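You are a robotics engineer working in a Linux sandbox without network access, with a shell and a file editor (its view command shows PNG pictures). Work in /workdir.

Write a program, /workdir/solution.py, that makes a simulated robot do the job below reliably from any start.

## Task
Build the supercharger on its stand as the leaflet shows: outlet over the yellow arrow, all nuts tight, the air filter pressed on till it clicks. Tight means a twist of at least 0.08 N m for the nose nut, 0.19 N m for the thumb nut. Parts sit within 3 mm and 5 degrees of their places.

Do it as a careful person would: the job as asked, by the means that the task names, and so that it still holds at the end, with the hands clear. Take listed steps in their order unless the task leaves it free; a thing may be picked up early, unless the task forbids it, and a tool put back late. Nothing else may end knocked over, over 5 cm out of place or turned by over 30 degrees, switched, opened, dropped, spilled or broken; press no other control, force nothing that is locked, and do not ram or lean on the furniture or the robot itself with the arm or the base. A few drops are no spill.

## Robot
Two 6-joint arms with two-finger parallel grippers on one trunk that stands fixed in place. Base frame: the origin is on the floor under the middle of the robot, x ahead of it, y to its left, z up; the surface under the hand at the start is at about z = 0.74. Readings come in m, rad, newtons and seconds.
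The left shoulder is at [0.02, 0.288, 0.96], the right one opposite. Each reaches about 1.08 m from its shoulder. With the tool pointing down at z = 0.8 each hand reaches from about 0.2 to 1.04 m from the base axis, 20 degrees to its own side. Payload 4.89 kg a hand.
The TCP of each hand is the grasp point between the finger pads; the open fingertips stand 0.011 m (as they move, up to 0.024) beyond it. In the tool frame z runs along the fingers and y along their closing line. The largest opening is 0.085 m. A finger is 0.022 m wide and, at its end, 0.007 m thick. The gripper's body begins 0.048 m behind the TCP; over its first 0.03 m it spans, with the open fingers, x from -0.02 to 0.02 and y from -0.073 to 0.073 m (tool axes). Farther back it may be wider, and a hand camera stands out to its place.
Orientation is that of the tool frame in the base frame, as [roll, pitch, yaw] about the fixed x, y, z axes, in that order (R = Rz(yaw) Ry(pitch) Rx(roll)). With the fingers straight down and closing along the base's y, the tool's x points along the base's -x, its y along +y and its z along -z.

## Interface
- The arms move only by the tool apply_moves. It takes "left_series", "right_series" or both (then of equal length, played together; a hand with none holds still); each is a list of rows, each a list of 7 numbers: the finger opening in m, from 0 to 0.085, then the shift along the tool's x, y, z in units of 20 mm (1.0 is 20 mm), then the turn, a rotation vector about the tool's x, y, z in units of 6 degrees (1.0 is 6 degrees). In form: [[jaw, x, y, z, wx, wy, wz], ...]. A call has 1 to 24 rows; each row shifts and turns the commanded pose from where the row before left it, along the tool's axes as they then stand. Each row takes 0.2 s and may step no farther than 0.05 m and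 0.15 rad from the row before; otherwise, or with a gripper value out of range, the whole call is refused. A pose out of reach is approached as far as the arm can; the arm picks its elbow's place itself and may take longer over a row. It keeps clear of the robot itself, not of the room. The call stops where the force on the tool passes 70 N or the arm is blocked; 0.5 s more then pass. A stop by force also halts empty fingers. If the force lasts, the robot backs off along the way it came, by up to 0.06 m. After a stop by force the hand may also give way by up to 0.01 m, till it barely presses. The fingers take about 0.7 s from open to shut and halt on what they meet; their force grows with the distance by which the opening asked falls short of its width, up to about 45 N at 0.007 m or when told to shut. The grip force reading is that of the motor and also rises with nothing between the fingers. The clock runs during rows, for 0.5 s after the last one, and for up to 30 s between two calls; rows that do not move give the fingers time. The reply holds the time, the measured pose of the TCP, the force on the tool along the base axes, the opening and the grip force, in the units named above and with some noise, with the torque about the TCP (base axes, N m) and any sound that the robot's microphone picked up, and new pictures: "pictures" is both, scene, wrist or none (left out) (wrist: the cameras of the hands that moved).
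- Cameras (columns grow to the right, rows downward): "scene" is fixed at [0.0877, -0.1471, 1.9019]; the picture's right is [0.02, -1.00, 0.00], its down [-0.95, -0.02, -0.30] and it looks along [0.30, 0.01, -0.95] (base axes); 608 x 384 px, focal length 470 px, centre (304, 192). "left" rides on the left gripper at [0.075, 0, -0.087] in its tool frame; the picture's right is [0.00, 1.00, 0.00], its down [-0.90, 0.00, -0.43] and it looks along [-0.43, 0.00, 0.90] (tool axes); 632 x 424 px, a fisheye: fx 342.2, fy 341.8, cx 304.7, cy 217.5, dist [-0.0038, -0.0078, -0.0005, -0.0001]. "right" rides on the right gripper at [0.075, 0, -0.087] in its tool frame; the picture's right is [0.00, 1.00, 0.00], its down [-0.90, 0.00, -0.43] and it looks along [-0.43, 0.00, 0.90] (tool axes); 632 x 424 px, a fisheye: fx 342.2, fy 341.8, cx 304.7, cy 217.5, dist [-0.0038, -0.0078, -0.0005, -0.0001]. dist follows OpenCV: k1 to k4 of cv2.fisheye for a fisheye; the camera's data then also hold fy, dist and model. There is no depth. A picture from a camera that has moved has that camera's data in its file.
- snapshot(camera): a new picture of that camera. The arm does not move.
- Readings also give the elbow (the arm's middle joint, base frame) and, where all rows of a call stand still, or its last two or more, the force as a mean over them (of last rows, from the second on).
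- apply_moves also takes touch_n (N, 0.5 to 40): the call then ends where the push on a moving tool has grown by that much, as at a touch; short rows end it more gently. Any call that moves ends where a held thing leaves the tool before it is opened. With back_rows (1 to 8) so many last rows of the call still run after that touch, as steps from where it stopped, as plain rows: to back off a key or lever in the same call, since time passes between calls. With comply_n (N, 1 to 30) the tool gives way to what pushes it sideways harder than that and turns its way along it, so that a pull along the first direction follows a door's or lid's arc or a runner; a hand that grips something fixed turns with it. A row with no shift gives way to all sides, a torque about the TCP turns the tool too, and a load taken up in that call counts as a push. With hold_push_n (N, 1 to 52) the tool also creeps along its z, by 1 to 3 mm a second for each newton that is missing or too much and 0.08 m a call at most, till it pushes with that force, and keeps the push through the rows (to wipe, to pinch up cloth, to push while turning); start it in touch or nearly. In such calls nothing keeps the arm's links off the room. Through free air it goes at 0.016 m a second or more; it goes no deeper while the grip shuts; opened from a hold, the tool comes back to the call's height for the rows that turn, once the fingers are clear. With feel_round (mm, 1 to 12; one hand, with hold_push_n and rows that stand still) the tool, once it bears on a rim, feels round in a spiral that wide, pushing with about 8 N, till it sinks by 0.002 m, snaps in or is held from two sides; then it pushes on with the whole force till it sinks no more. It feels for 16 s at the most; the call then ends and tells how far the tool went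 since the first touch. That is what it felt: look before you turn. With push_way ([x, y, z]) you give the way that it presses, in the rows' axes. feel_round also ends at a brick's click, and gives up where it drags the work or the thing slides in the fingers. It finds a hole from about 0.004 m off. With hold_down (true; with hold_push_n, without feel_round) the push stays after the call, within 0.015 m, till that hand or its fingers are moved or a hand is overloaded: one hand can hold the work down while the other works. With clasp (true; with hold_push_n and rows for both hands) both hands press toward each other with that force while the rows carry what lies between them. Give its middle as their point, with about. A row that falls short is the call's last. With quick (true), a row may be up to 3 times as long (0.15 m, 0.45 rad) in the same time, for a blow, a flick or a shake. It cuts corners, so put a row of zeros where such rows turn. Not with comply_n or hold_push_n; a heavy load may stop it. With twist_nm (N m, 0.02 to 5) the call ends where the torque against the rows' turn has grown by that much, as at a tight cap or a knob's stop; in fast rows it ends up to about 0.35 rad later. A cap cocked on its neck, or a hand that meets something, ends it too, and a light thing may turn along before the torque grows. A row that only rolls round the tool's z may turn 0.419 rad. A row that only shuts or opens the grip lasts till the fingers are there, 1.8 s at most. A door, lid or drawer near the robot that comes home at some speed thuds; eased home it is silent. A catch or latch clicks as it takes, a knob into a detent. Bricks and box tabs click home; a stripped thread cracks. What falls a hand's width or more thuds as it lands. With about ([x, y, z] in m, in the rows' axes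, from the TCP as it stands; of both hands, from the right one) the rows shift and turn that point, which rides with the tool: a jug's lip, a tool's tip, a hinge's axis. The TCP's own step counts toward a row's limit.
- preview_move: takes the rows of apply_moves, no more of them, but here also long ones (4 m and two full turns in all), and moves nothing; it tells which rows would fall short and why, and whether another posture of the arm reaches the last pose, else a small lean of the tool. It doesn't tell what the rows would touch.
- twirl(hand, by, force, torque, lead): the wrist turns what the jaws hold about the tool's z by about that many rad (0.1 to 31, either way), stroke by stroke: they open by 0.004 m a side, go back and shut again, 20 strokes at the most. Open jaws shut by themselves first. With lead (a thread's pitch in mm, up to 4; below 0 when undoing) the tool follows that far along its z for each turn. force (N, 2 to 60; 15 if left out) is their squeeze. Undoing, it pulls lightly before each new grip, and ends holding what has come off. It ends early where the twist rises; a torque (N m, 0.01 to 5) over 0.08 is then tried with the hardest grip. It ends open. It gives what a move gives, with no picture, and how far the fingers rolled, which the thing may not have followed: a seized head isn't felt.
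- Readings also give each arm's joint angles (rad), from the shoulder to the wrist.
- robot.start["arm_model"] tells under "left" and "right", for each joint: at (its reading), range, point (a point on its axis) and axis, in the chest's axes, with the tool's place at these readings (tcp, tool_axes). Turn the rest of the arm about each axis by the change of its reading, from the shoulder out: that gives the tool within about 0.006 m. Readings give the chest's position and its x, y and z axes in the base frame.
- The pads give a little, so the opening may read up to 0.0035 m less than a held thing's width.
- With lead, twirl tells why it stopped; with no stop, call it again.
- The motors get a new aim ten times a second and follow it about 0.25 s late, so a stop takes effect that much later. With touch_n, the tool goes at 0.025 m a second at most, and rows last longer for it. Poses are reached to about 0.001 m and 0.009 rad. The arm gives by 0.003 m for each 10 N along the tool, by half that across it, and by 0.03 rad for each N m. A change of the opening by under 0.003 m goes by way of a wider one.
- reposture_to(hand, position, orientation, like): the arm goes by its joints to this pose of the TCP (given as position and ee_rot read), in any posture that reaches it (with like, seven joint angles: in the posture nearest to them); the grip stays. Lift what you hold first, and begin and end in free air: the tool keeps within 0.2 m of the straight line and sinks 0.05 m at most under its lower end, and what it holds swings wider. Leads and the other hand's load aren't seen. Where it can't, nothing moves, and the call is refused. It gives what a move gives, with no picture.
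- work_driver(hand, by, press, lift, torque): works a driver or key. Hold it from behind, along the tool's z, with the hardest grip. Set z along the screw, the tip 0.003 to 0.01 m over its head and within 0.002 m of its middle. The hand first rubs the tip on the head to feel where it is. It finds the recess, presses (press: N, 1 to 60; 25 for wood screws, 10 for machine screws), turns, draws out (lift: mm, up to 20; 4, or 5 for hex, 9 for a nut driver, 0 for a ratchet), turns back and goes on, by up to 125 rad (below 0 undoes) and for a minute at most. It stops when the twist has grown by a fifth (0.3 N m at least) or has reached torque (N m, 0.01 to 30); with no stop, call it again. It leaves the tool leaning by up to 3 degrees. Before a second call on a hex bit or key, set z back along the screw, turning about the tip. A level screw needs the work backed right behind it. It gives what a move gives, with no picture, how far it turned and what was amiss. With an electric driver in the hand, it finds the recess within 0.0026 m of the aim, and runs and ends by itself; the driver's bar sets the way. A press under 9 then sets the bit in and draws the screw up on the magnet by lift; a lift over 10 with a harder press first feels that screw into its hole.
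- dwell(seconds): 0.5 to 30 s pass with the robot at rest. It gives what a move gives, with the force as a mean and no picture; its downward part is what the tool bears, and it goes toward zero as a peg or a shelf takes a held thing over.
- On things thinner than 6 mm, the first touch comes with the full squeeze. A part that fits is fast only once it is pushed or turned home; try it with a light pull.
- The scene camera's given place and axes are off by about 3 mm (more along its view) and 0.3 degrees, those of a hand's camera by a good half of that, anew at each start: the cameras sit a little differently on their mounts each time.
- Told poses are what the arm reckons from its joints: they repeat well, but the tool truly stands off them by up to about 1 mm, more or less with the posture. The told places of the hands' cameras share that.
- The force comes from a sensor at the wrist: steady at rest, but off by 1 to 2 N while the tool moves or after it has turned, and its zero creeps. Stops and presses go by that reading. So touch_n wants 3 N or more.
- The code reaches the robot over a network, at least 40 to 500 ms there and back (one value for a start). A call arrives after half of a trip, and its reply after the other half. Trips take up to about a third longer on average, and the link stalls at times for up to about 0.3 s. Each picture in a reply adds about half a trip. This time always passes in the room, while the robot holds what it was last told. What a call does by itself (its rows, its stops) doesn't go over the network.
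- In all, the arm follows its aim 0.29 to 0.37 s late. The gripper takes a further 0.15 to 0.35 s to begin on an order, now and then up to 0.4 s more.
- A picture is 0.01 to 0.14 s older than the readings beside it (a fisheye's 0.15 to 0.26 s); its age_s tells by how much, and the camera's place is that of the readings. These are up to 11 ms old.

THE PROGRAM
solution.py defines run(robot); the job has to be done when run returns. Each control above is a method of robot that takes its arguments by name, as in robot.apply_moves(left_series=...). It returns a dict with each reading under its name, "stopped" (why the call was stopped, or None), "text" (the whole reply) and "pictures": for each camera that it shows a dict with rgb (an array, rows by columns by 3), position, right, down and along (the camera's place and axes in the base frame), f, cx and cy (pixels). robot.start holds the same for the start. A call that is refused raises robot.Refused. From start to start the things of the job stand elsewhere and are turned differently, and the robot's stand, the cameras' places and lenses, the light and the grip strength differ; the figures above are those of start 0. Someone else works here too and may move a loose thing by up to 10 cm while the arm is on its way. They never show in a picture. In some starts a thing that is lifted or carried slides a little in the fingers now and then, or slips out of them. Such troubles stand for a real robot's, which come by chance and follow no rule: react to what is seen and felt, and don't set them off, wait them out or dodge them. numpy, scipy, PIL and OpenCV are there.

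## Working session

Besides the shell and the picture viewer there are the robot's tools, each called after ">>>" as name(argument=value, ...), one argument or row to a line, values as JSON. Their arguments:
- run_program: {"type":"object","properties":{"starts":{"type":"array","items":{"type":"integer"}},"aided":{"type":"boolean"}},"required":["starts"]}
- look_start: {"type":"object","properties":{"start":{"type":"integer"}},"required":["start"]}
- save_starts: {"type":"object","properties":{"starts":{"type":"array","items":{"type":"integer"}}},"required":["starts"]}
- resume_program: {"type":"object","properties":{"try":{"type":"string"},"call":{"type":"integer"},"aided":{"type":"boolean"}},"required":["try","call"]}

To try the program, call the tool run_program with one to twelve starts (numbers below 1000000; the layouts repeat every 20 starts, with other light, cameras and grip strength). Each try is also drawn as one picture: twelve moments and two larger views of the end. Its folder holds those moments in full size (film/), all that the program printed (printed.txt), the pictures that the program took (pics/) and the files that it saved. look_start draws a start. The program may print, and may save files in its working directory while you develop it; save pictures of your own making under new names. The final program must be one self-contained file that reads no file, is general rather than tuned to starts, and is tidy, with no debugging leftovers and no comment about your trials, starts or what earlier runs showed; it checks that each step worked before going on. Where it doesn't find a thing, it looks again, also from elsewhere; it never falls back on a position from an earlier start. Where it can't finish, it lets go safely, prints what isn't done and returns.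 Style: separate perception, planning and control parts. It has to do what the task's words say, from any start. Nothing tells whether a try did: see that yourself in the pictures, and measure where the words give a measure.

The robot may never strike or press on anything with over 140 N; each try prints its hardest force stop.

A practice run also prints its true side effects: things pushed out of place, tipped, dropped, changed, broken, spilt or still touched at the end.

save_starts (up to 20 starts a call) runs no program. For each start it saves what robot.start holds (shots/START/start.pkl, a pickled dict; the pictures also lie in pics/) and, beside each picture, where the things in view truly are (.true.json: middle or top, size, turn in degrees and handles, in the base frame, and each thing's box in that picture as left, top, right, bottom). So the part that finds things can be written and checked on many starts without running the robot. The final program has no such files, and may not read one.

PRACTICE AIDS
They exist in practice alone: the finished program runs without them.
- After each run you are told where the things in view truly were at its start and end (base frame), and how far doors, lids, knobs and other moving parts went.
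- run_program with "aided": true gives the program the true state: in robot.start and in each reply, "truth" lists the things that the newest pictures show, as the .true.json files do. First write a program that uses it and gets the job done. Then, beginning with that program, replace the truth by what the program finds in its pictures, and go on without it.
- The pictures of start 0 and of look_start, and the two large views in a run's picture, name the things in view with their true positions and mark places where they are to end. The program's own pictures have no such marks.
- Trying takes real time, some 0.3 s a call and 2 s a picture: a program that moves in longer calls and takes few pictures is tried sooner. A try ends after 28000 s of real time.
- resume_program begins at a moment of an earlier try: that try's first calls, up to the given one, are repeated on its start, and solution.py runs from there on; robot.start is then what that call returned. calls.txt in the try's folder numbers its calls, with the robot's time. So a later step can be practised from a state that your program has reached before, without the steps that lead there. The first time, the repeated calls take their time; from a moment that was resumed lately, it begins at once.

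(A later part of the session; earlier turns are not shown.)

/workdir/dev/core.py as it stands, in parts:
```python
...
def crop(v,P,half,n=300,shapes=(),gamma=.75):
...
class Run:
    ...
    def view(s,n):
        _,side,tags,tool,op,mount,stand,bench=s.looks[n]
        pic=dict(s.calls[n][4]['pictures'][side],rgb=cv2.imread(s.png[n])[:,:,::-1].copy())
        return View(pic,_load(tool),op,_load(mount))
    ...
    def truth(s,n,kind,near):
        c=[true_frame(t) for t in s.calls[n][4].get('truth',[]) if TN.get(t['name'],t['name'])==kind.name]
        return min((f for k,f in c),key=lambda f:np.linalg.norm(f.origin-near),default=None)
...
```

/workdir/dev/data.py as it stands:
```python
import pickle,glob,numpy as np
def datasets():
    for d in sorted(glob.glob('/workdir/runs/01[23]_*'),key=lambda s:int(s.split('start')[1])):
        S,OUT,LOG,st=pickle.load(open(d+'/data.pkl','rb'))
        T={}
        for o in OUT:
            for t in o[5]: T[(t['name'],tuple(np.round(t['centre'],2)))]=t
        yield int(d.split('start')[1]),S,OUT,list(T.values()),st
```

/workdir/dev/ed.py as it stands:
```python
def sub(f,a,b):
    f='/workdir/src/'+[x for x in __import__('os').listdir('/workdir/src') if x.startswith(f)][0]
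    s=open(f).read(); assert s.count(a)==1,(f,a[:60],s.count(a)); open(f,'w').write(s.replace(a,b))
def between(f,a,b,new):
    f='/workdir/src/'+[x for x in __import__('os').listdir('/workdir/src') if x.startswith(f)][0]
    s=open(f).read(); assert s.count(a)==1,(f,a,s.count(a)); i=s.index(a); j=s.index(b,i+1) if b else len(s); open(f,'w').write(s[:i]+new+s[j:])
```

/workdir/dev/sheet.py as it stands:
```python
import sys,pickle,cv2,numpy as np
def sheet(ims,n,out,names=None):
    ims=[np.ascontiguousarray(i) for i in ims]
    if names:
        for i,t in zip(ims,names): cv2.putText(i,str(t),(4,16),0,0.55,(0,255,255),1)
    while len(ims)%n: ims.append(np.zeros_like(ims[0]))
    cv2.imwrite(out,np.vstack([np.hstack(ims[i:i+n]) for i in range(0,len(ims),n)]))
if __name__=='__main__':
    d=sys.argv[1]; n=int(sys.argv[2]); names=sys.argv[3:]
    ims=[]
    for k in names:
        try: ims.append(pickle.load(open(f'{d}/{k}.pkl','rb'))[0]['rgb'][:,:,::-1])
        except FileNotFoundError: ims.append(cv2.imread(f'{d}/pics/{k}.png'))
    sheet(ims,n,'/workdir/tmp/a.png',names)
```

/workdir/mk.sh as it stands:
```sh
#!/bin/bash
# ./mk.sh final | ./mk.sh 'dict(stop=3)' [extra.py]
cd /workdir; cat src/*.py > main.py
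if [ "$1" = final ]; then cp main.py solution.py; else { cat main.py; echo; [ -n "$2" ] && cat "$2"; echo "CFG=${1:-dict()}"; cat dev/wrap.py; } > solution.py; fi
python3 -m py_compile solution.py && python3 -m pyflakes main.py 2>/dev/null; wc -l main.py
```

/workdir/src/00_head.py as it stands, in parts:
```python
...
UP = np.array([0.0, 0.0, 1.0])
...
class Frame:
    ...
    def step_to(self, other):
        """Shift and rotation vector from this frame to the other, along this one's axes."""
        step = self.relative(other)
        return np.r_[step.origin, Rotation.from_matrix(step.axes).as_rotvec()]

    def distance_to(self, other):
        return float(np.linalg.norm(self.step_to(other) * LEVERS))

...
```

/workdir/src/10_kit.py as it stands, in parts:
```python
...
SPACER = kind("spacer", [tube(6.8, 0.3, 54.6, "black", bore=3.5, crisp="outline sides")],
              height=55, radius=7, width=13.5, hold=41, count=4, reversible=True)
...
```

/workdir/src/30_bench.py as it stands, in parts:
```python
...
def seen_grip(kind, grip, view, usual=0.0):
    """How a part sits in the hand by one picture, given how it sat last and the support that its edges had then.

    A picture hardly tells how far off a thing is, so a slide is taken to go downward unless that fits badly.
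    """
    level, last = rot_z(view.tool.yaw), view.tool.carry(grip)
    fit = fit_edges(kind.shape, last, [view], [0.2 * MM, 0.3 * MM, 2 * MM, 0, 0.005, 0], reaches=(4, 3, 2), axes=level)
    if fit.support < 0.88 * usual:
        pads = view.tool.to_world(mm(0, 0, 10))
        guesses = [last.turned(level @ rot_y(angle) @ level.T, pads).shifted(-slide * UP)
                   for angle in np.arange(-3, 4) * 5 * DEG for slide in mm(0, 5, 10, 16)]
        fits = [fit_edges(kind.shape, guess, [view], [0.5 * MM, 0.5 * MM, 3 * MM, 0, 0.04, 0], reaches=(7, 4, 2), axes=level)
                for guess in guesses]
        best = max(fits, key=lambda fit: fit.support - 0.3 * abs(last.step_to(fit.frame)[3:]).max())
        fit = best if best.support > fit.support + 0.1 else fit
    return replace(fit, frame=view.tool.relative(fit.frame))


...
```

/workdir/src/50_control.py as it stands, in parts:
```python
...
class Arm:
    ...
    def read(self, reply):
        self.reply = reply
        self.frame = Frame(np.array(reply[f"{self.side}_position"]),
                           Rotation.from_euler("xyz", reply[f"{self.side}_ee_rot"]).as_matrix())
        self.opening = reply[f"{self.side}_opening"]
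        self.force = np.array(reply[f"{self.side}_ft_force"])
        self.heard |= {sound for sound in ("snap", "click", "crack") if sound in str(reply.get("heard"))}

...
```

```bash
cd /workdir; cat dev/core.py; cat tmp/gr.py; cat tmp/sv.py; cat dev/tr.py
```

```text
import glob,sys,pickle,time
sys.path.insert(0,'/workdir/dev')
for _f in sorted(glob.glob('/workdir/src/*.py')): exec(compile(open(_f).read(),_f,'exec'))
from sheet import sheet
from data import datasets
np.set_printoptions(precision=2,suppress=True,linewidth=200)
TN={'long spacer':'spacer','sealed bearing':'bearing'}
KINDS=PLAINEST_FIRST; KN={k.name:k for k in KINDS}
def true_frame(t):
    k=KN[TN.get(t['name'],t['name'])]; c=np.array(t['centre']); yaw=t['yaw']*DEG
    if t['tilt']>45 or k is COUPLER:
        A=rot_z(yaw)@LYING; return k,Frame(c-A[:,2]*k.height/2,A)
    if k is VOLUTE: c=c-.0145*heading(yaw)
    return k,Frame(at_height(c,t['foot_top_z'][0]),rot_z(yaw))
def crop(v,P,half,n=300,shapes=(),gamma=.75):
    uv=v.project(np.array(P)); h=half*342/np.linalg.norm(P-v.eye); s=2*h/n
    M=np.array([[s,0,uv[0]-h],[0,s,uv[1]-h]])
    im=cv2.warpAffine(v.picture['rgb'][:,:,::-1].copy(),M,(n,n),flags=cv2.INTER_CUBIC|cv2.WARP_INVERSE_MAP)
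    im=((im/255.)**gamma*255).astype(np.uint8)
    for sh,f in shapes:
        p,_=sh.edges(f.to_local(v.eye))
        for q in (v.project(f.to_world(p))-(uv-h))/s: cv2.circle(im,tuple((q*8).astype(int)),6,(255,255,0),-1,cv2.LINE_AA,3)
    return im
def overlay(v,shapes):
    im=v.picture['rgb'][:,:,::-1].copy()
    for sh,f in shapes:
        p,_=sh.edges(f.to_local(v.eye))
        for q in v.project(f.to_world(p)):
            if abs(q).max()<2000: cv2.circle(im,tuple(np.round(q).astype(int)),0,(255,255,0),-1)
    return im
def dviews(OUT): return [View(o[2],Frame(o[3],o[4]),.085) for o in OUT]
def cviews(n,OUT):
    CAL=pickle.load(open('/workdir/tmp/cal.pkl','rb'))
    return [View(o[2],Frame(o[3],o[4]),.085,Frame(*CAL[n,o[1]][:2])) for o in OUT]
# per-primitive residual analysis: for each rim, fit dr and dz from misses
def prim_report(items):
    acc={}
    for sh,f,v in items:
        eye=f.to_local(v.eye); allp,_=sh.edges(eye); tree=cKDTree(allp)
        for si,s in enumerate(sh.solids):
            for ei,(p,t) in enumerate(s.edges(s.frame.to_local(eye))):
                P=s.frame.to_world(p); ok=tree.query(P)[0]<1e-7
                if ok.sum()<2: continue
                if isinstance(s,Tube):
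                    key=('r%.1f'%(np.hypot(*p[0,:2])*1e3),'z%.1f'%(p[:,2].mean()*1e3),'side' if abs(t[0,2])>.5 else 'rim')
                    rad=unit(p*[1,1,0])
                elif isinstance(s,Ball): key=('ball',); rad=unit(p)
                else:
                    if abs(t[0,2])>.5: continue
                    mid=s.bounds.mean(0); key=('box',str((np.ptp(s.bounds,axis=0)*1e3).round()),'hi' if p[0,2]>mid[2] else 'lo'); rad=unit((p.mean(0)-mid)*[1,1,0])*np.ones_like(p)
                A=f.axes@s.frame.axes; W=f.to_world(P[ok])
                shown,px,nn,miss=trace_edges(v,v.camera,W,t[ok]@A.T,2.5)
                a=((v.project(W+rad[ok]@A.T*1e-3)-px)*nn).sum(1); b=((v.project(W+A[:,2]*1e-3)-px)*nn).sum(1)
                acc.setdefault(key,[]).append(np.c_[a,b,miss][shown])
    for k,r in acc.items():
        r=np.vstack(r); g=np.isfinite(r[:,2])
        if g.sum()<10: continue
        x=least_squares(lambda x:np.r_[r[g,:2]@x-r[g,2],x*.3],[0,0],loss='cauchy',f_scale=.4); e=x.fun[:-2]
        print('  ',*k,'n',len(r),'found %.2f'%g.mean(),'dr,dz',x.x,'mad %.2f'%np.median(abs(e)))
def benches(want=()):
    C=pickle.load(open('/workdir/tmp/fix.pkl','rb'))
    for n,S,OUT,T,st in datasets():
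        if want and n not in want: continue
        V=cviews(n,OUT); vs=[V[i] for i in (0,1,2,6,7,8)]
        B=Bench(Frame(S)); B.outline=C[n][0]; B.leaflet=Frame(*C[n][1]); B.rack=Frame(*C[n][2]); B.loose.append(Part(ROTOR,B.rack.carry(ROTOR_IN_RACK)))
        yield n,B,vs,[true_frame(t) for t in T]
_w=open('/workdir/dev/wrap.py').read(); _KN=KN; exec(_w[_w.index('def _load'):_w.index('def _truth_of')])
class Run:
    def __init__(s,d):
        s.d=sorted(glob.glob(f'/workdir/runs/{d}*'))[0]; s.name=s.d.split('/')[-1]; s.log,looks=pickle.load(open(s.d+'/log.pkl','rb'))
        s.looks={l[0]:l for l in looks if l[1]!='grip'}; s.grips={l[0]:(KN[l[2]],_load(l[3]),_load(l[4])) for l in looks if l[1]=='grip'}; s.calls={l[0]:l for l in s.log}
        pngs=sorted((f for f in glob.glob(s.d+'/pics/*.png') if '/000_' not in f and 'scene' not in f),key=lambda f:int(f.split('/')[-1].split('_')[0]))
        snaps=[l[0] for l in s.log if l[1]=='snapshot' and l[3]['camera']!='scene']; s.png=dict(zip(snaps[::-1],pngs[::-1]))
    def view(s,n):
        _,side,tags,tool,op,mount,stand,bench=s.looks[n]
        pic=dict(s.calls[n][4]['pictures'][side],rgb=cv2.imread(s.png[n])[:,:,::-1].copy())
        return View(pic,_load(tool),op,_load(mount))
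    def bench(s,n):
        B=_load(s.looks[n][7]); B.__dict__.setdefault('refuted',[]); B.__dict__.setdefault('balked',[]); return B
    def stand(s,n): return _load(s.looks[n][6])
    def tags(s,n): return s.looks[n][2]
    def truth(s,n,kind,near):
        c=[true_frame(t) for t in s.calls[n][4].get('truth',[]) if TN.get(t['name'],t['name'])==kind.name]
        return min((f for k,f in c),key=lambda f:np.linalg.norm(f.origin-near),default=None)
def runs(pat):
    for d in sorted(glob.glob(f'/workdir/runs/{pat}*')):
        yield Run(d.split('/')[-1])
def survey_data(R):
    n,j=pickle.load(open(R.d+'/ck00.pkl','rb')); j=_load(j)
    T=[true_frame(t) for t in pickle.load(open(R.d+'/start.pkl','rb'))['truth'] if t['name'] in TN or t['name'] in KN]
    V=[R.view(m).remounted(j.arms[R.looks[m][1]].mount) for m in sorted(R.looks) if m<=n]
    return j,T,V
exec(open("dev/core.py").read())
import collections
acc=collections.defaultdict(list)
for R in runs(sys.argv[1]):
    ns=sorted(R.grips)
    for n,m in zip(ns,ns[1:]):
        if R.tags(n)[1]!='pick' or R.tags(m)[1]=='pick': continue
        k,g0,_=R.grips[n]; v,w=R.view(n),R.view(m); st=R.stand(n); off=(st.origin-np.round(st.origin,2))*[1,1,0]
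        p=Part(k,v.tool.carry(g0)); f=R.truth(n,k,p.frame.origin); A=rot_z(v.tool.yaw)
        if f is None or gap(Part(k,f).middle,p.middle)>.02: continue
        tm=Part(k,f).middle+off
        p.frame=p.frame.shifted((tm-p.middle)*[1,1,0])
        free=fit_edges(k.shape,p.frame.shifted(A[:,0]*1*MM),[v],[3*MM,MM,0,0,0,.05*(k.symmetry>0 or not f.upright)],axes=A)
        e=(Part(k,free.frame).middle-tm)@A*1e3
        a=seen_grip(k,v.tool.relative(pinched(p,v)),v); b=seen_grip(k,a.frame,w,a.support); d=a.frame.step_to(b.frame)
        acc[k.name+('' if f.upright else '~')].append((*e[:2],free.support,a.support,b.support,*(b.frame.origin-a.frame.origin)*1e3,np.linalg.norm(d[3:])/DEG))
        if np.linalg.norm(d*np.repeat([1,.05],3))>1.5*MM: print(R.name,m,k.name,(b.frame.origin-a.frame.origin)*1e3,d[3:]/DEG,'%.2f %.2f'%(a.support,b.support))
for k,x in acc.items():
    x=np.array(x); print(k[:9].ljust(9),len(x),'free xy',x[:,:2].mean(0),x[:,:2].std(0),'sup min',x[:,2:5].min(0),'dz %.2f sd %.2f'%(x[:,7].mean(),x[:,7].std()))
exec(open("dev/core.py").read())
for R in runs(sys.argv[1]):
    if len(sys.argv)>2 and R.name.split('start')[1] not in sys.argv[2:]: continue
    j,T,V=survey_data(R); t0=time.time()
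    B=Bench(j.bench.stand); W=V[:3]+V[6:9]; B.find_outline(W); B.leaflet=j.bench.leaflet
    B.take_stock(V,B.stand.origin,.56)
    out=[]
    for k,f in T:
        e=min([np.linalg.norm(p.middle-Part(k,f).middle) for p in B.loose if p.kind is k],default=1)
        if e>.0025: out.append('%s err %.1f'%(k.name,e*1e3))
    print(R.name,'%.0fs'%(time.time()-t0),'missing',[k.name for k in KINDS if B.missing(k)],out,'sp',[int(p.merit*100) for p in B.loose if p.kind is SPACER],'weak',[(p.kind.name,int(p.merit*100)) for p in B.loose if p.merit<.33],B.outline.points.min(0),B.outline.points.max(0),flush=True)
# compact per-step digest of runs: python3 dev/tr.py 020 [-v]
import sys,glob,re
for pat in [a for a in sys.argv[1:] if a[0]!='-']:
  for d in sorted(glob.glob(f'/workdir/runs/{pat}*')):
    try: L=open(d+'/trace.txt').read().split('\n')
    except OSError: continue
    print('##',d.split('/')[-1],[l for l in L if l.startswith('== done')][-1:][0][:34] if any(l.startswith('== done') for l in L) else ''); cur=[]; odd=False; n=0
    for l in L:
        w=l.split()
        if not w: continue
        if w[0].isdigit():
            n=int(w[0])
            if 'heard' in l and 'snap' not in l: cur.append(f'{n}:'+l.split('heard=')[1][:10]); odd=True
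            if 'feel_round' in l: cur.append(f'{n}:FR'); odd=True
            if 'REFUSED' in l: cur.append(l[:150]); odd=True
            if 'look<look_at<<listcomp' in l or 'look<look_at<look_over_half' in l and n>40: cur.append('WIDE')
        elif w[0]=='slid': s,e=float(w[-3]),float(w[-1]); cur.append('sl%.1f/%.0f'%(s,e)); odd|=s>e+2.5 and 'rotor' not in l
        elif w[0]=='seating': cur.append('se%s%s'%(w[-2][1:],w[-1])); odd|=float(w[-2])<.68 or abs(float(w[-1]))>2.2
        elif w[0]=='twist': cur.append('tw'+w[1]); odd|=float(w[1])<.23 and 'nose' not in last or float(w[1])<.12
        elif w[0]=='PRINT': cur.append(f'{n}:"'+' '.join(w[1:])+'"'); odd=True
        elif w[0]=='plan': last=l; pl=w[-10][0]+'t'+w[-6]+'>'+w[-1]
        elif w[0]=='seen_grip':
            v=[[float(x) for x in re.findall(r'-?\d+\.?\d*',g)] for g in re.findall(r'\[(.*?)\]',l)]
            if max(map(abs,v[1]))>1.5 or len(v)>2 and 2.2<max(map(abs,v[2]))<(60 if 'volute' not in l else 0) or w[-1] not in ('0','1','90','89') and len(v)>2 or float(l.split('sup ')[1][:4])<.5: cur.append(f'{n}:grip d{v[1]} s{l.split("sup ")[1][:4]} '+(f'err{v[2]} t{w[-1]}' if len(v)>2 else '')); odd=True
        elif w[0]=='==':
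            if w[2]=='0': cur=[]; m=min(int(x[3:]) for x in w[8:]) if len(w)>8 else 0; print('  survey n',len(w)-8,'min',m) if len(w)!=28 or m<22 else 0; continue
            ts=re.findall(r'truth-seat \[(.*?)\]',l); bad=ts and 'volute' not in l and max(abs(float(x)) for x in ts[0].split())>2.6
            if odd or bad or '-v' in sys.argv: print(' ',w[2],last.split()[1][:6],pl,*cur,('SEAT '+ts[0]) if bad else '','@'+w[4])
            cur=[]; odd=False
    if cur: print('  open:',*cur)
```

```bash
cd /workdir && python3 - <<'E'
exec(open('dev/ed.py').read())
sub('30',"""        best = max(fits, key=lambda fit: fit.support - 0.3 * abs(last.step_to(fit.frame)[3:]).max())
        fit = best if best.support > fit.support + 0.1 else fit
""","""        fit = max([fit] + fits, key=lambda other: other.support - 8 * last.distance_to(other.frame) - 0.1 * (other is not fit))
""")
E
(timeout 560 python3 tmp/gr.py 022 > tmp/gr.out 2>&1 &) ; timeout 570 python3 tmp/sv.py 022 0 3 11 15 7 2>&1 | cut -c1-300; cat tmp/gr.out | cut -c1-200
```

```text
022_start0 32s missing [] [] sp [76, 76, 64, 59] weak [] [ 0.27 -0.74] [0.97 0.56]
022_start11 25s missing [] [] sp [61, 56, 44, 37] weak [] [ 0.24 -0.73] [0.96 0.53]
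022_start15 29s missing [] [] sp [59, 52, 48, 46] weak [] [ 0.34 -0.68] [1.02 0.58]
022_start3 27s missing [] [] sp [66, 64, 39, 38] weak [] [ 0.28 -0.73] [0.98 0.53]
022_start7 27s missing [] [] sp [67, 67, 63, 63] weak [] [ 0.32 -0.7 ] [1.01 0.6 ]
022_start0 154 spacer [-0.92 -0.2   2.54] [ 0.8  1.4 -0. ] 1.00 1.00
022_start12 160 spacer [-1.3  -0.23  3.61] [0.01 2.09 0.01] 1.00 0.97
022_start15 187 spacer [-1.08 -0.33 -1.13] [-0.   -0.01  0.  ] 0.64 0.95
022_start6 457 volute [-1.28  0.1  -0.01] [1.02 1.02 0.01] 0.77 0.80
rotor     11 free xy [0.22 0.02] [0.26 0.22] sup min [0.79 0.87 0.86] dz -0.43 sd 0.22
stator    10 free xy [ 0.11 -0.26] [0.42 0.24] sup min [0.54 0.69 0.69] dz -0.14 sd 0.22
cooling j 10 free xy [ 0.2  -0.05] [0.38 0.39] sup min [0.76 0.87 0.86] dz 0.03 sd 0.27
spacer    32 free xy [ 0.49 -0.  ] [0.3  0.52] sup min [0.55 0.61 0.79] dz 0.24 sd 0.77
back plat 6 free xy [0.13 0.17] [0.24 0.34] sup min [0.63 0.7  0.71] dz 0.04 sd 0.10
bearing   5 free xy [0.47 0.08] [0.25 0.31] sup min [0.82 0.81 0.82] dz -0.17 sd 0.06
seal ring 5 free xy [ 0.62 -0.01] [0.14 0.09] sup min [0.51 0.63 0.66] dz 0.03 sd 0.06
shaft col 5 free xy [0.55 0.26] [0.19 0.49] sup min [0.6  0.66 0.71] dz 0.05 sd 0.19
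compresso 5 free xy [0.86 0.1 ] [0.56 0.22] sup min [0.67 0.69 0.71] dz -0.07 sd 0.05
nose nut  5 free xy [0.79 0.41] [0.7  0.44] sup min [0.35 0.4  0.7 ] dz -0.40 sd 0.23
volute    5 free xy [0.62 1.05] [0.62 0.28] sup min [0.57 0.52 0.51] dz -0.05 sd 0.16
thumb nut 5 free xy [0.96 0.24] [0.62 0.44] sup min [0.61 0.63 0.74] dz -0.14 sd 0.18
outlet co 5 free xy [ 1.81 -0.04] [0.94 0.4 ] sup min [0.4  0.64 0.58] dz -0.12 sd 0.25
spacer~   3 free xy [0.28 0.02] [0.6  0.28] sup min [0.6 0.6 0.6] dz -0.65 sd 0.39
```

```bash
cd /workdir && python3 - <<'E'
exec(open('dev/ed.py').read())
sub('30',"if fit.support < 0.88 * usual:","if fit.support < 0.78 * usual:")
sub('30',"""        fit = max([fit] + fits, key=lambda other: other.support - 8 * last.distance_to(other.frame) - 0.1 * (other is not fit))
""","""        best = max(fits, key=lambda fit: fit.support - 8 * last.distance_to(fit.frame))
        fit = best if best.support > fit.support + 0.12 else fit
""")
E
sed -i "s/elif w\[0\]=='==':/elif w[0]=='==' and w[1]=='cleared':\n            if cur: print('  clear',*cur,'@'+w[3])\n            cur=[]; odd=False\n        elif w[0]=='==':/" dev/tr.py
./mk.sh 'dict(stop=2)'
```

```text
1792 main.py
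```

>>> run_program(
  starts=[3,11],
  aided=true,
)

```text
start 3: the program ran to its end; ended at 266 s after 139 calls; force stops 0; side effects: none; picture: runs/023_start3/film.png
truly, at the start (base frame, m): rotor middle [0.625, 0.065, 0.822], turned -90.0 degrees; stator middle [0.693, 0.221, 0.765], turned 107.0 degrees; cooling jacket middle [0.665, -0.147, 0.769], turned -5.0 degrees; long spacer middle [0.676, -0.005, 0.767], turned 110.0 degrees; long spacer middle [0.773, 0.228, 0.767], turned -98.0 degrees; long spacer middle [0.571, -0.06, 0.777], turned 27.0 degrees; long spacer middle [0.492, -0.117, 0.777], turned 177.0 degrees; back plate middle [0.473, 0.204, 0.749], turned -37.0 degrees; sealed bearing middle [0.321, -0.004, 0.746], turned -168.0 degrees; seal ring middle [0.414, 0.04, 0.748], turned -103.0 degrees; shaft collar middle [0.327, 0.281, 0.745], turned 31.0 degrees; compressor wheel middle [0.403, -0.177, 0.753], turned -11.0 degrees; volute middle [0.573, -0.461, 0.775], turned -26.0 degrees; outlet coupler middle [0.39, -0.26, 0.763], turned 90.0 degrees; nose nut middle [0.509, -0.231, 0.75], turned -158.0 degrees; thumb nut middle [0.39, -0.347, 0.748], turned 25.0 degrees
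truly, at the end (base frame, m): rotor middle [0.54, -0.1, 0.814], turned -93.0 degrees; stator middle [0.54, -0.1, 0.785], turned 63.0 degrees; cooling jacket middle [0.665, -0.147, 0.769], turned -5.0 degrees; long spacer middle [0.676, -0.005, 0.767], turned 110.0 degrees; long spacer middle [0.773, 0.228, 0.767], turned -98.0 degrees; long spacer middle [0.509, 0.069, 0.767], turned 55.0 degrees; long spacer middle [0.67, -0.349, 0.767], turned -138.0 degrees; back plate middle [0.473, 0.204, 0.749], turned -37.0 degrees; sealed bearing middle [0.321, -0.004, 0.746], turned -168.0 degrees; seal ring middle [0.414, 0.04, 0.748], turned -103.0 degrees; shaft collar middle [0.327, 0.281, 0.745], turned 31.0 degrees; compressor wheel middle [0.403, -0.177, 0.753], turned -11.0 degrees; volute middle [0.573, -0.461, 0.775], turned -26.0 degrees; outlet coupler middle [0.39, -0.26, 0.763], turned 90.0 degrees; nose nut middle [0.509, -0.231, 0.75], turned -158.0 degrees; thumb nut middle [0.39, -0.347, 0.748], turned 25.0 degrees

start 11: the program ran to its end; ended at 365 s after 186 calls; force stops 0; side effects: none; picture: runs/023_start11/film.png
truly, at the start (base frame, m): rotor middle [0.575, 0.065, 0.822], turned -90.0 degrees; stator middle [0.497, 0.045, 0.765], turned -124.0 degrees; cooling jacket middle [0.388, 0.059, 0.769], turned 178.0 degrees; long spacer middle [0.55, 0.294, 0.767], turned 136.0 degrees; long spacer middle [0.342, 0.129, 0.767], turned 128.0 degrees; long spacer middle [0.452, -0.162, 0.777], turned -144.0 degrees; long spacer middle [0.508, -0.047, 0.777], turned -158.0 degrees; back plate middle [0.405, 0.264, 0.749], turned 71.0 degrees; sealed bearing middle [0.318, 0.078, 0.746], turned -140.0 degrees; seal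 ring middle [0.336, -0.058, 0.748], turned -81.0 degrees; shaft collar middle [0.381, -0.136, 0.745], turned -161.0 degrees; compressor wheel middle [0.314, -0.139, 0.753], turned 89.0 degrees; volute middle [0.534, -0.432, 0.775], turned -80.0 degrees; outlet coupler middle [0.34, -0.26, 0.763], turned 90.0 degrees; nose nut middle [0.253, -0.181, 0.75], turned -179.0 degrees; thumb nut middle [0.624, -0.101, 0.748], turned 117.0 degrees
truly, at the end (base frame, m): rotor middle [0.49, -0.1, 0.814], turned -91.0 degrees; stator middle [0.49, -0.1, 0.785], turned -123.0 degrees; cooling jacket middle [0.388, 0.059, 0.769], turned 178.0 degrees; long spacer middle [0.55, 0.294, 0.767], turned 136.0 degrees; long spacer middle [0.342, 0.129, 0.767], turned 128.0 degrees; long spacer middle [0.679, 0.091, 0.767], turned -99.0 degrees; long spacer middle [0.529, -0.02, 0.756], turned 136.0 degrees; back plate middle [0.405, 0.264, 0.749], turned 71.0 degrees; sealed bearing middle [0.318, 0.078, 0.746], turned -140.0 degrees; seal ring middle [0.336, -0.058, 0.748], turned -81.0 degrees; shaft collar middle [0.381, -0.136, 0.745], turned -161.0 degrees; compressor wheel middle [0.314, -0.139, 0.753], turned 89.0 degrees; volute middle [0.534, -0.432, 0.775], turned -80.0 degrees; outlet coupler middle [0.34, -0.26, 0.763], turned 90.0 degrees; nose nut middle [0.253, -0.181, 0.75], turned -179.0 degrees; thumb nut middle [0.624, -0.101, 0.748], turned 117.0 degrees
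74 spacer: the fingers met something on the way in
86 spacer: the fingers met something on the way in
101 spacer: the fingers met something on the way in
116 spacer: the fingers did not get hold of it
124 spacer: it is no longer where it was
126 spacer: there is no way to take it to its place
```

```bash
cd /workdir && sed -n '/== done 0/,$p' runs/023_start11/trace.txt | grep -v "travel\|preview" | head -110 | cut -c1-190
```

```text
== done 0 call 35 t56 real 82 rot100 rin78 nut74 cou62 pla62 vol57 whe74 jac64 fil46 sta46 nut79 nut78 nut78 nut77 bea57 col59 spa63 spa55 spa48 spa37
38 t91 can_reach<choose<approach
   plan spacer right yaw 0 tilt 0 > yaw 45 tilt 0
41 t95 look<look_at<approach
   check spacer True 0.65 [-0.2  0.8  0.5]
   check spacer True 0.45 [2.4 3.3 0.5]
   check shaft collar True 0.88 [-0.4  0.2 -0. ]
   check thumb nut True 0.76 [-204.6 -186.6    0.5]
42 t95 can_reach<choose<approach
   plan spacer right yaw 0 tilt 0 > yaw 45 tilt 0
45 t100 look<pick<transfer
   check spacer True 0.56 [-0.6  0.7  0.5]
46 t101 move<go<settle r n1 p[ 451.2 -161.9  843.9] F[-0.2  0.5  0. ] T[-60 -20  10] o25.2
47 t102 move<go<settle r n1 p[ 451.7 -160.7  844.8] F[-0.2 -0.2 -0.2] T[ 30 -30  10] o25.2
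48 t104 move<feel<pick r n6 p[ 451.4 -161.9  815.6] F[0.2 0.1 0.7] T[-10  20  10] o25.2
49 t105 move<go<settle r n1 p[ 451.3 -161.8  815.9] F[0.  0.5 0.4] T[-80  10  10] o25.2
50 t106 move<go<settle r n1 p[ 451.3 -161.8  815.9] F[-0.2  0.2  0.7] T[-40 -30   0] o25.2
51 t108 set_jaws<shut_on<pick r n1 p[ 451.3 -161.8  815.9] F[0.1 0.5 0.6] T[-100   20    0] o13.6
52 t108 look<pick<transfer
   seen_grip spacer at [-0.   0.2 66.3] d [0.  0.  0.1] rot 0.3 sup 0.94 true-seen [-0.4 -0.7 -0.6] tilt 0
53 t110 move<carry<fit r n3 p[ 451.2 -161.6  845.9] F[ 0.2  0.3 -0.8] T[-50  30 -20] o13.6
57 t115 look<check_grip<carry
   seen_grip spacer at [ 0.2  0.2 66.3] d [ 0.2 -0.  -0. ] rot 0.1 sup 1.00 true-seen [ 0.1 -1.1 -0.1] tilt 0
58 t116 move<go<settle r n1 p[678.4  90.2 810.8] F[ 0.3 -0.4  0.4] T[ 50  50 -20] o13.6
59 t117 move<go<settle r n1 p[678.3  90.1 810.9] F[ 0.6 -0.3  0.6] T[ 30 100 -30] o13.6
60 t119 move<feel<slide_on r n4 p[678.7  90.6 805.8] F[-0.7 -0.9  5.3] T[-30 110 -10] o13.6
   slid spacer short -0.4 end 0.0
61 t121 set_jaws<let_go<transfer r n1 p[678.7  90.6 805.8] F[ 0.  -0.1  0.1] T[ 10 -20   0] o25.6
62 t122 move<let_go<transfer r n2 p[678.6  90.6 833.3] F[ 0.  -0.1 -1.2] T[ 10  10 -40] o25.6
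63 t122 look<height_on_seat<confirm
   seating spacer 1.00 +1.0
64 t122 can_reach<choose<approach
   plan spacer right yaw 135 tilt 24 > yaw -105 tilt 24
67 t132 look<look_at<approach
   check rotor True 0.62 [-1.1  0.6 -0. ]
   check spacer True 0.34 [ 2.6 -2.8  0.5]
   check stator True 0.53 [-1.7  1.4 -0. ]
68 t132 can_reach<choose<approach
   plan spacer right yaw 60 tilt 34 > yaw -90 tilt 34
71 t141 look<pick<transfer
   check spacer True 0.49 [3.3 7.3 0.5]
72 t143 move<go<settle r n1 p[497.4 -64.  845.6] F[-0.6 -1.3 -1. ] T[ 220 -150    0] o25.6
73 t144 move<go<settle r n1 p[497.3 -64.  845.7] F[-0.9 -1.6 -1.1] T[ 260 -200  -10] o25.6
74 t146 move<feel<pick r n7 p[501.4 -56.8 832.8] F[-0.4 -0.9 -0.7] T[-10  30  30] o25.6 stopped=stopped in row 6 (right hand): the force on the tool changed by as much as was asked; the comm
   PRINT spacer: the fingers met something on the way in
75 t147 set_jaws<let_go<recover r n1 p[501.4 -56.8 833. ] F[ 0.2  0.3 -0.1] T[-50  60  10] o25.6
76 t148 move<let_go<recover r n2 p[493.4 -71.1 858.7] F[ 0.4  0.3 -0.1] T[-30  60  10] o25.6
77 t148 can_reach<choose<approach
   plan spacer right yaw -15 tilt 45 > yaw -75 tilt 45
80 t157 look<look_at<approach
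   check rotor True 0.65 [-1.3  0.7 -0. ]
   check spacer True 0.14 [-4.9 -5.2  0.5]
   check thumb nut True 0.90 [-0.3  0.4  0.5]
   check stator True 0.43 [-2.   0.8 -0. ]
81 t157 can_reach<choose<approach
   plan spacer right yaw -60 tilt 45 > yaw -75 tilt 45
84 t166 look<pick<transfer
   check spacer True 0.58 [  7.9 -11.7   0.5]
85 t168 move<go<settle r n1 p[495.7 -23.7 845.4] F[-1.8  2.2  0.7] T[-160 -120   90] o25.6
86 t171 move<feel<pick r n9 p[508.3 -45.2 820.5] F[-0.3  1.2  0.3] T[-40 -20 -10] o25.6 stopped=stopped in row 9 (right hand): the force on the tool changed by as much as was asked; the comm
   PRINT spacer: the fingers met something on the way in
87 t172 set_jaws<let_go<recover r n1 p[508.3 -45.1 820.5] F[-0.1  0.1  0.2] T[20  0  0] o25.6
88 t173 move<let_go<recover r n2 p[497.6 -26.8 841. ] F[ 0.5 -0.4 -0.6] T[  0  10 -40] o25.6
91 t183 can_reach<choose<approach
   plan spacer left yaw -150 tilt 45 > yaw -90 tilt 45
94 t189 look<look_at<approach
   check spacer True 0.23 [ 8.9 -2.3  0.5]
   check thumb nut True 0.68 [-0.3 -0.5  0.5]
   check stator True 0.44 [-1.4  0.3 -0. ]
95 t189 can_reach<choose<approach
   plan spacer left yaw -150 tilt 34 > yaw -105 tilt 34
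98 t196 look<pick<transfer
   check spacer True 0.50 [-1.4 -0.2  0.5]
99 t198 move<go<settle l n1 p[532.  -32.7 846.5] F[ 0.4  1.1 -1.8] T[-240  200  -60] o25.2
100 t199 move<go<settle l n1 p[532.2 -32.7 846.4] F[ 0.1  0.5 -1.7] T[-180  150  -90] o25.2
101 t202 move<feel<pick l n8 p[518.2 -41.4 821.7] F[ 0.5  1.  -0.6] T[-90 -20  40] o25.2 stopped=stopped in row 8 (left hand): the force on the tool changed by as much as was asked; the comm
   PRINT spacer: the fingers met something on the way in
102 t203 set_jaws<let_go<recover l n1 p[518.1 -41.1 822.1] F[ 2.6 -0.4 -0.4] T[-20 -60 -10] o25.2
103 t204 move<let_go<recover l n2 p[531.4 -32.5 847.8] F[-0.5  0.2 -0.3] T[-50 -50  30] o25.2
104 t204 can_reach<choose<approach
   plan spacer left yaw -60 tilt 45 > yaw -90 tilt 45
107 t212 look<look_at<approach
   check rotor True 0.58 [-0.1  0.3 -0. ]
   check spacer True 0.45 [-9.  11.1  0.5]
   check thumb nut True 0.88 [0.1 0.  0.5]
   check stator True 0.46 [-0.9  0.5 -0. ]
108 t212 can_reach<choose<approach
   plan spacer left yaw -15 tilt 34 > yaw -105 tilt 34
111 t222 look<pick<transfer
   check spacer True 0.36 [-9.  11.6  0.5]
112 t223 move<go<settle l n1 p[471.1 -28.3 846.7] F[-1.4  0.8  2. ] T[ 20 -70  80] o25.2
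113 t226 move<feel<pick l n8 p[490.7 -32.9 816.9] F[ 0.  -0.4  0.1] T[40 10 20] o25.2
114 t227 move<go<settle l n1 p[490.8 -33.1 817.2] F[ 0.1 -0.2  0.1] T[10 20  0] o25.2
115 t228 move<go<settle l n1 p[490.8 -33.1 817.1] F[-0.1 -0.1  0.1] T[10  0  0] o25.2
116 t230 set_jaws<shut_on<pick l n1 p[491.9 -29.8 817.3] F[ 2.7 10.5  1.3] T[180 -10  10] o5.6
   PRINT spacer: the fingers did not get hold of it
117 t232 set_jaws<let_go<recover l n1 p[491.9 -29.7 817.3] F[-0.3 -0.8  0.1] T[ 90 -20  60] o25.6
118 t233 move<let_go<recover l n2 p[474.1 -28.9 842.3] F[ 0.2 -0.8 -0.2] T[90  0 20] o25.6
121 t241 can_reach<choose<approach
   plan spacer right yaw 165 tilt 24 > yaw -105 tilt 24
124 t245 look<look_at<approach
   check rotor True 0.60 [-0.9  0.5 -0. ]
   check spacer False 0.36 [-30.  -15.4  21.5]
   check stator True 0.44 [-1.5  1.4 -0. ]
   PRINT spacer: it is no longer where it was
125 t248 set_jaws<let_go<recover r n1 p[480.4 -30.1 930.1] F[ 3.  -1.6  0.7] T[200 460 -90] o85.3
126 t249 move<let_go<recover r n2 p[480.4 -29.8 960.1] F[ 3.4 -1.8  0. ] T[ 240  510 -110] o85.3
   PRINT spacer: there is no way to take it to its place
127 t251 set_jaws<let_go<recover r n1 p[480.4 -29.8 960. ] F[ 3.3 -1.7 -0.1] T[ 220  500 -110] o85.3
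128 t252 move<let_go<recover r n2 p[480.1 -29.9 990. ] F[ 3.3 -2.  -0.3] T[ 270  500 -110] o85.3
```

```bash
cd /workdir && python3 dev/tr.py 023_start3 -v | cut -c1-600
```

```text
## 023_start3 == done 2 call 139 t265 real 251 s
  clear sl-0.1/0 se.00+0.1 sl-0.6/0 se.97-1.2 @87
  1 rotor lt0>0 110:FR sl-0.9/0 se.84+0.5  @114
  2 stator lt0>0 sl21.4/21 se.79+1.4  @139
```

```bash
cd /workdir && cat > tmp/d.py <<'E'
exec(open("dev/core.py").read())
R=Run('023_start11'); ims=[]
for n in (67,71,80,84,94,98,107,111):
    v=R.view(n); f=R.truth(n,SPACER,np.array([.508,-.047,.75])); 
    a=crop(v,f.origin+UP*.027,.05,300); b=crop(v,f.origin+UP*.027,.05,300,[(SPACER.shape,f)])
    cv2.putText(a,str(n),(5,20),0,.6,(0,255,255),2); ims.append(np.vstack([a,b]))
cv2.imwrite('tmp/a.png',np.vstack([np.hstack(ims[:4]),np.hstack(ims[4:])]))
E
rm -f tmp/a.png; python3 tmp/d.py
```

```text
(no output)
```

View /workdir/tmp/a.png

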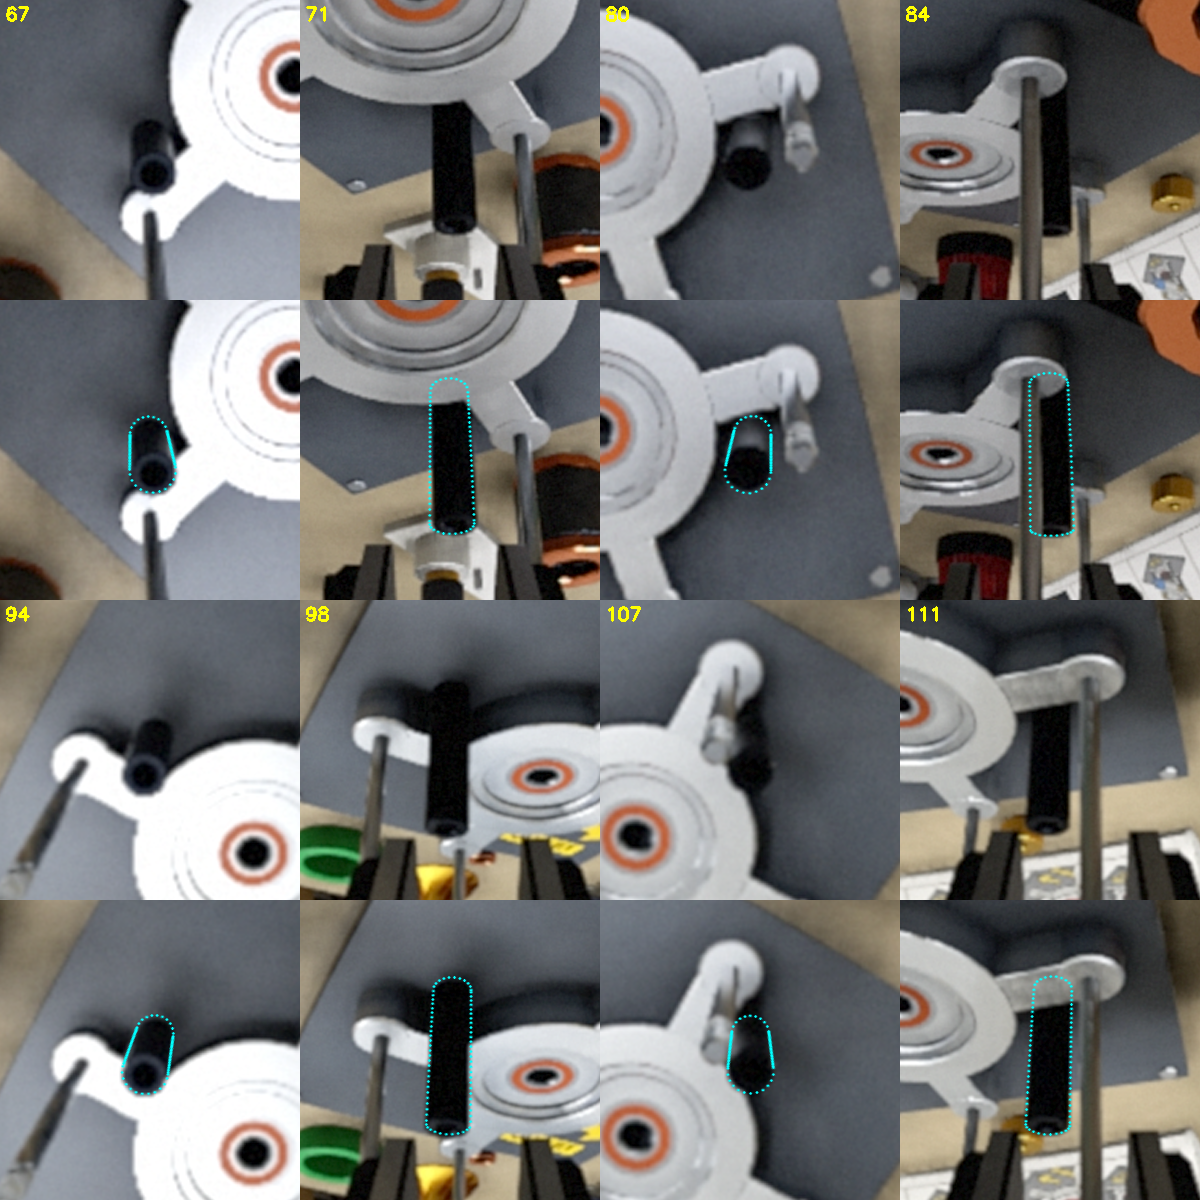

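```bash
cd /workdir && cat tmp/ck.py tmp/ck2.py; grep -n "clear\b" src/*.py | cut -c1-170; free -m | head -2
```

```text
exec(open("dev/core.py").read())
import collections
acc=collections.defaultdict(list); items=collections.defaultdict(list); t0=time.time()
for R in runs(sys.argv[1]):
    if R.name[9:] not in sys.argv[2:]: continue
    ns=sorted(R.looks)
    for i,n in enumerate(ns[:-2]):
        if R.tags(n)[:2]==['look','pick'] and R.tags(ns[i-1])[2]=='approach' and ns[i+1] in R.grips:
            k=R.grips[ns[i+1]][0]; v0,v1,v2=R.view(ns[i-1]),R.view(n),R.view(ns[i+1]); B=R.bench(ns[i-1]); st=R.stand(n)
            ps=[p for p in B.loose if p.kind is k]
            if not ps: continue
            p=min(ps,key=lambda p:gap(p.middle,v2.tool.origin)); f=R.truth(n,k,p.frame.origin)
            if f is None or gap(Part(k,f).middle,p.middle)>.02 or gap(Part(k,f).middle,v2.tool.origin)>.06: continue
            off=(st.origin-np.round(st.origin,2))*[1,1,0]; tm=Part(k,f).middle+off; A=rot_z(v1.tool.yaw)
            p.frame=p.frame.shifted(np.r_[np.random.uniform(-4,4,2),0]*MM)
            a=B.check(p,v0); m0=p.merit; e0=(p.middle-tm)@A*1e3
            b=B.check(p,v1,v0); e1=(p.middle-tm)@A*1e3
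            acc[k.name+('' if f.upright else '~')].append((*e0[:2],*e1[:2],m0,p.merit))
            if not(a and b) or np.hypot(*e1[:2])>1.5 or np.hypot(*e0[:2])>2.5: print(R.name,n,k.name,a,b,e0,e1,'%.2f %.2f'%(m0,p.merit))
pickle.dump(dict(acc),open('tmp/ck_%s.pkl'%sys.argv[2],'wb')); print(time.time()-t0)
import pickle,numpy as np
np.set_printoptions(precision=2,suppress=True)
a=pickle.load(open('tmp/ck_0.pkl','rb')); b=pickle.load(open('tmp/ck_12.pkl','rb'))
for k in {*a,*b}:
    x=np.array(a.get(k,[])+b.get(k,[])); print(k[:9].ljust(9),len(x),'mean',x[:,:4].mean(0),'sd',x[:,:4].std(0),'merit min',x[:,4:].min(0),'med',np.median(x[:,4:],axis=0))
src/20_see.py:51:        self.clear = np.ones(picture["rgb"].shape[:2], np.float32)
src/20_see.py:53:            self.clear[-20:] = 0
src/20_see.py:54:            self.clear = self.without(fingers(round(opening / MM)).placed(tool)).clear
src/20_see.py:87:        mask = np.ones_like(self.clear)
src/20_see.py:92:        view.clear = self.clear * cv2.erode(mask, np.ones((7, 7)))
src/20_see.py:98:        return ((pixels > 0) & (pixels < self.clear.shape[::-1])).all(-1)
src/20_see.py:101:        return self.sample(self.clear, self.project(point[None]))[0] > 0.5
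src/20_see.py:140:                share *= view.sample(view.clear, pixels) / (share.sum(1, keepdims=True) + 1e-9)
src/20_see.py:205:    return view.sample(view.clear, across).min(1) > 0.5, pixels, normals, miss
src/30_bench.py:141:        bare = sum(view.sample(view.paints["bench"] * view.clear, p) for view, p in zip(views, pixels))
src/30_bench.py:142:        seen = sum(view.sample(view.clear, p) for view, p in zip(views, pixels))
src/40_plan.py:93:        """The lowest height at which the points of hand and load swing from a to b well clear of everything."""
src/50_control.py:128:        """Goes up, across and down to a pose, clear of all that is known; load is points in the tool's frame."""
src/60_job.py:172:        arm.heard.clear()
               total        used        free      shared  buff/cache   available
Mem:            3984         312        3577          13         317        3672
```

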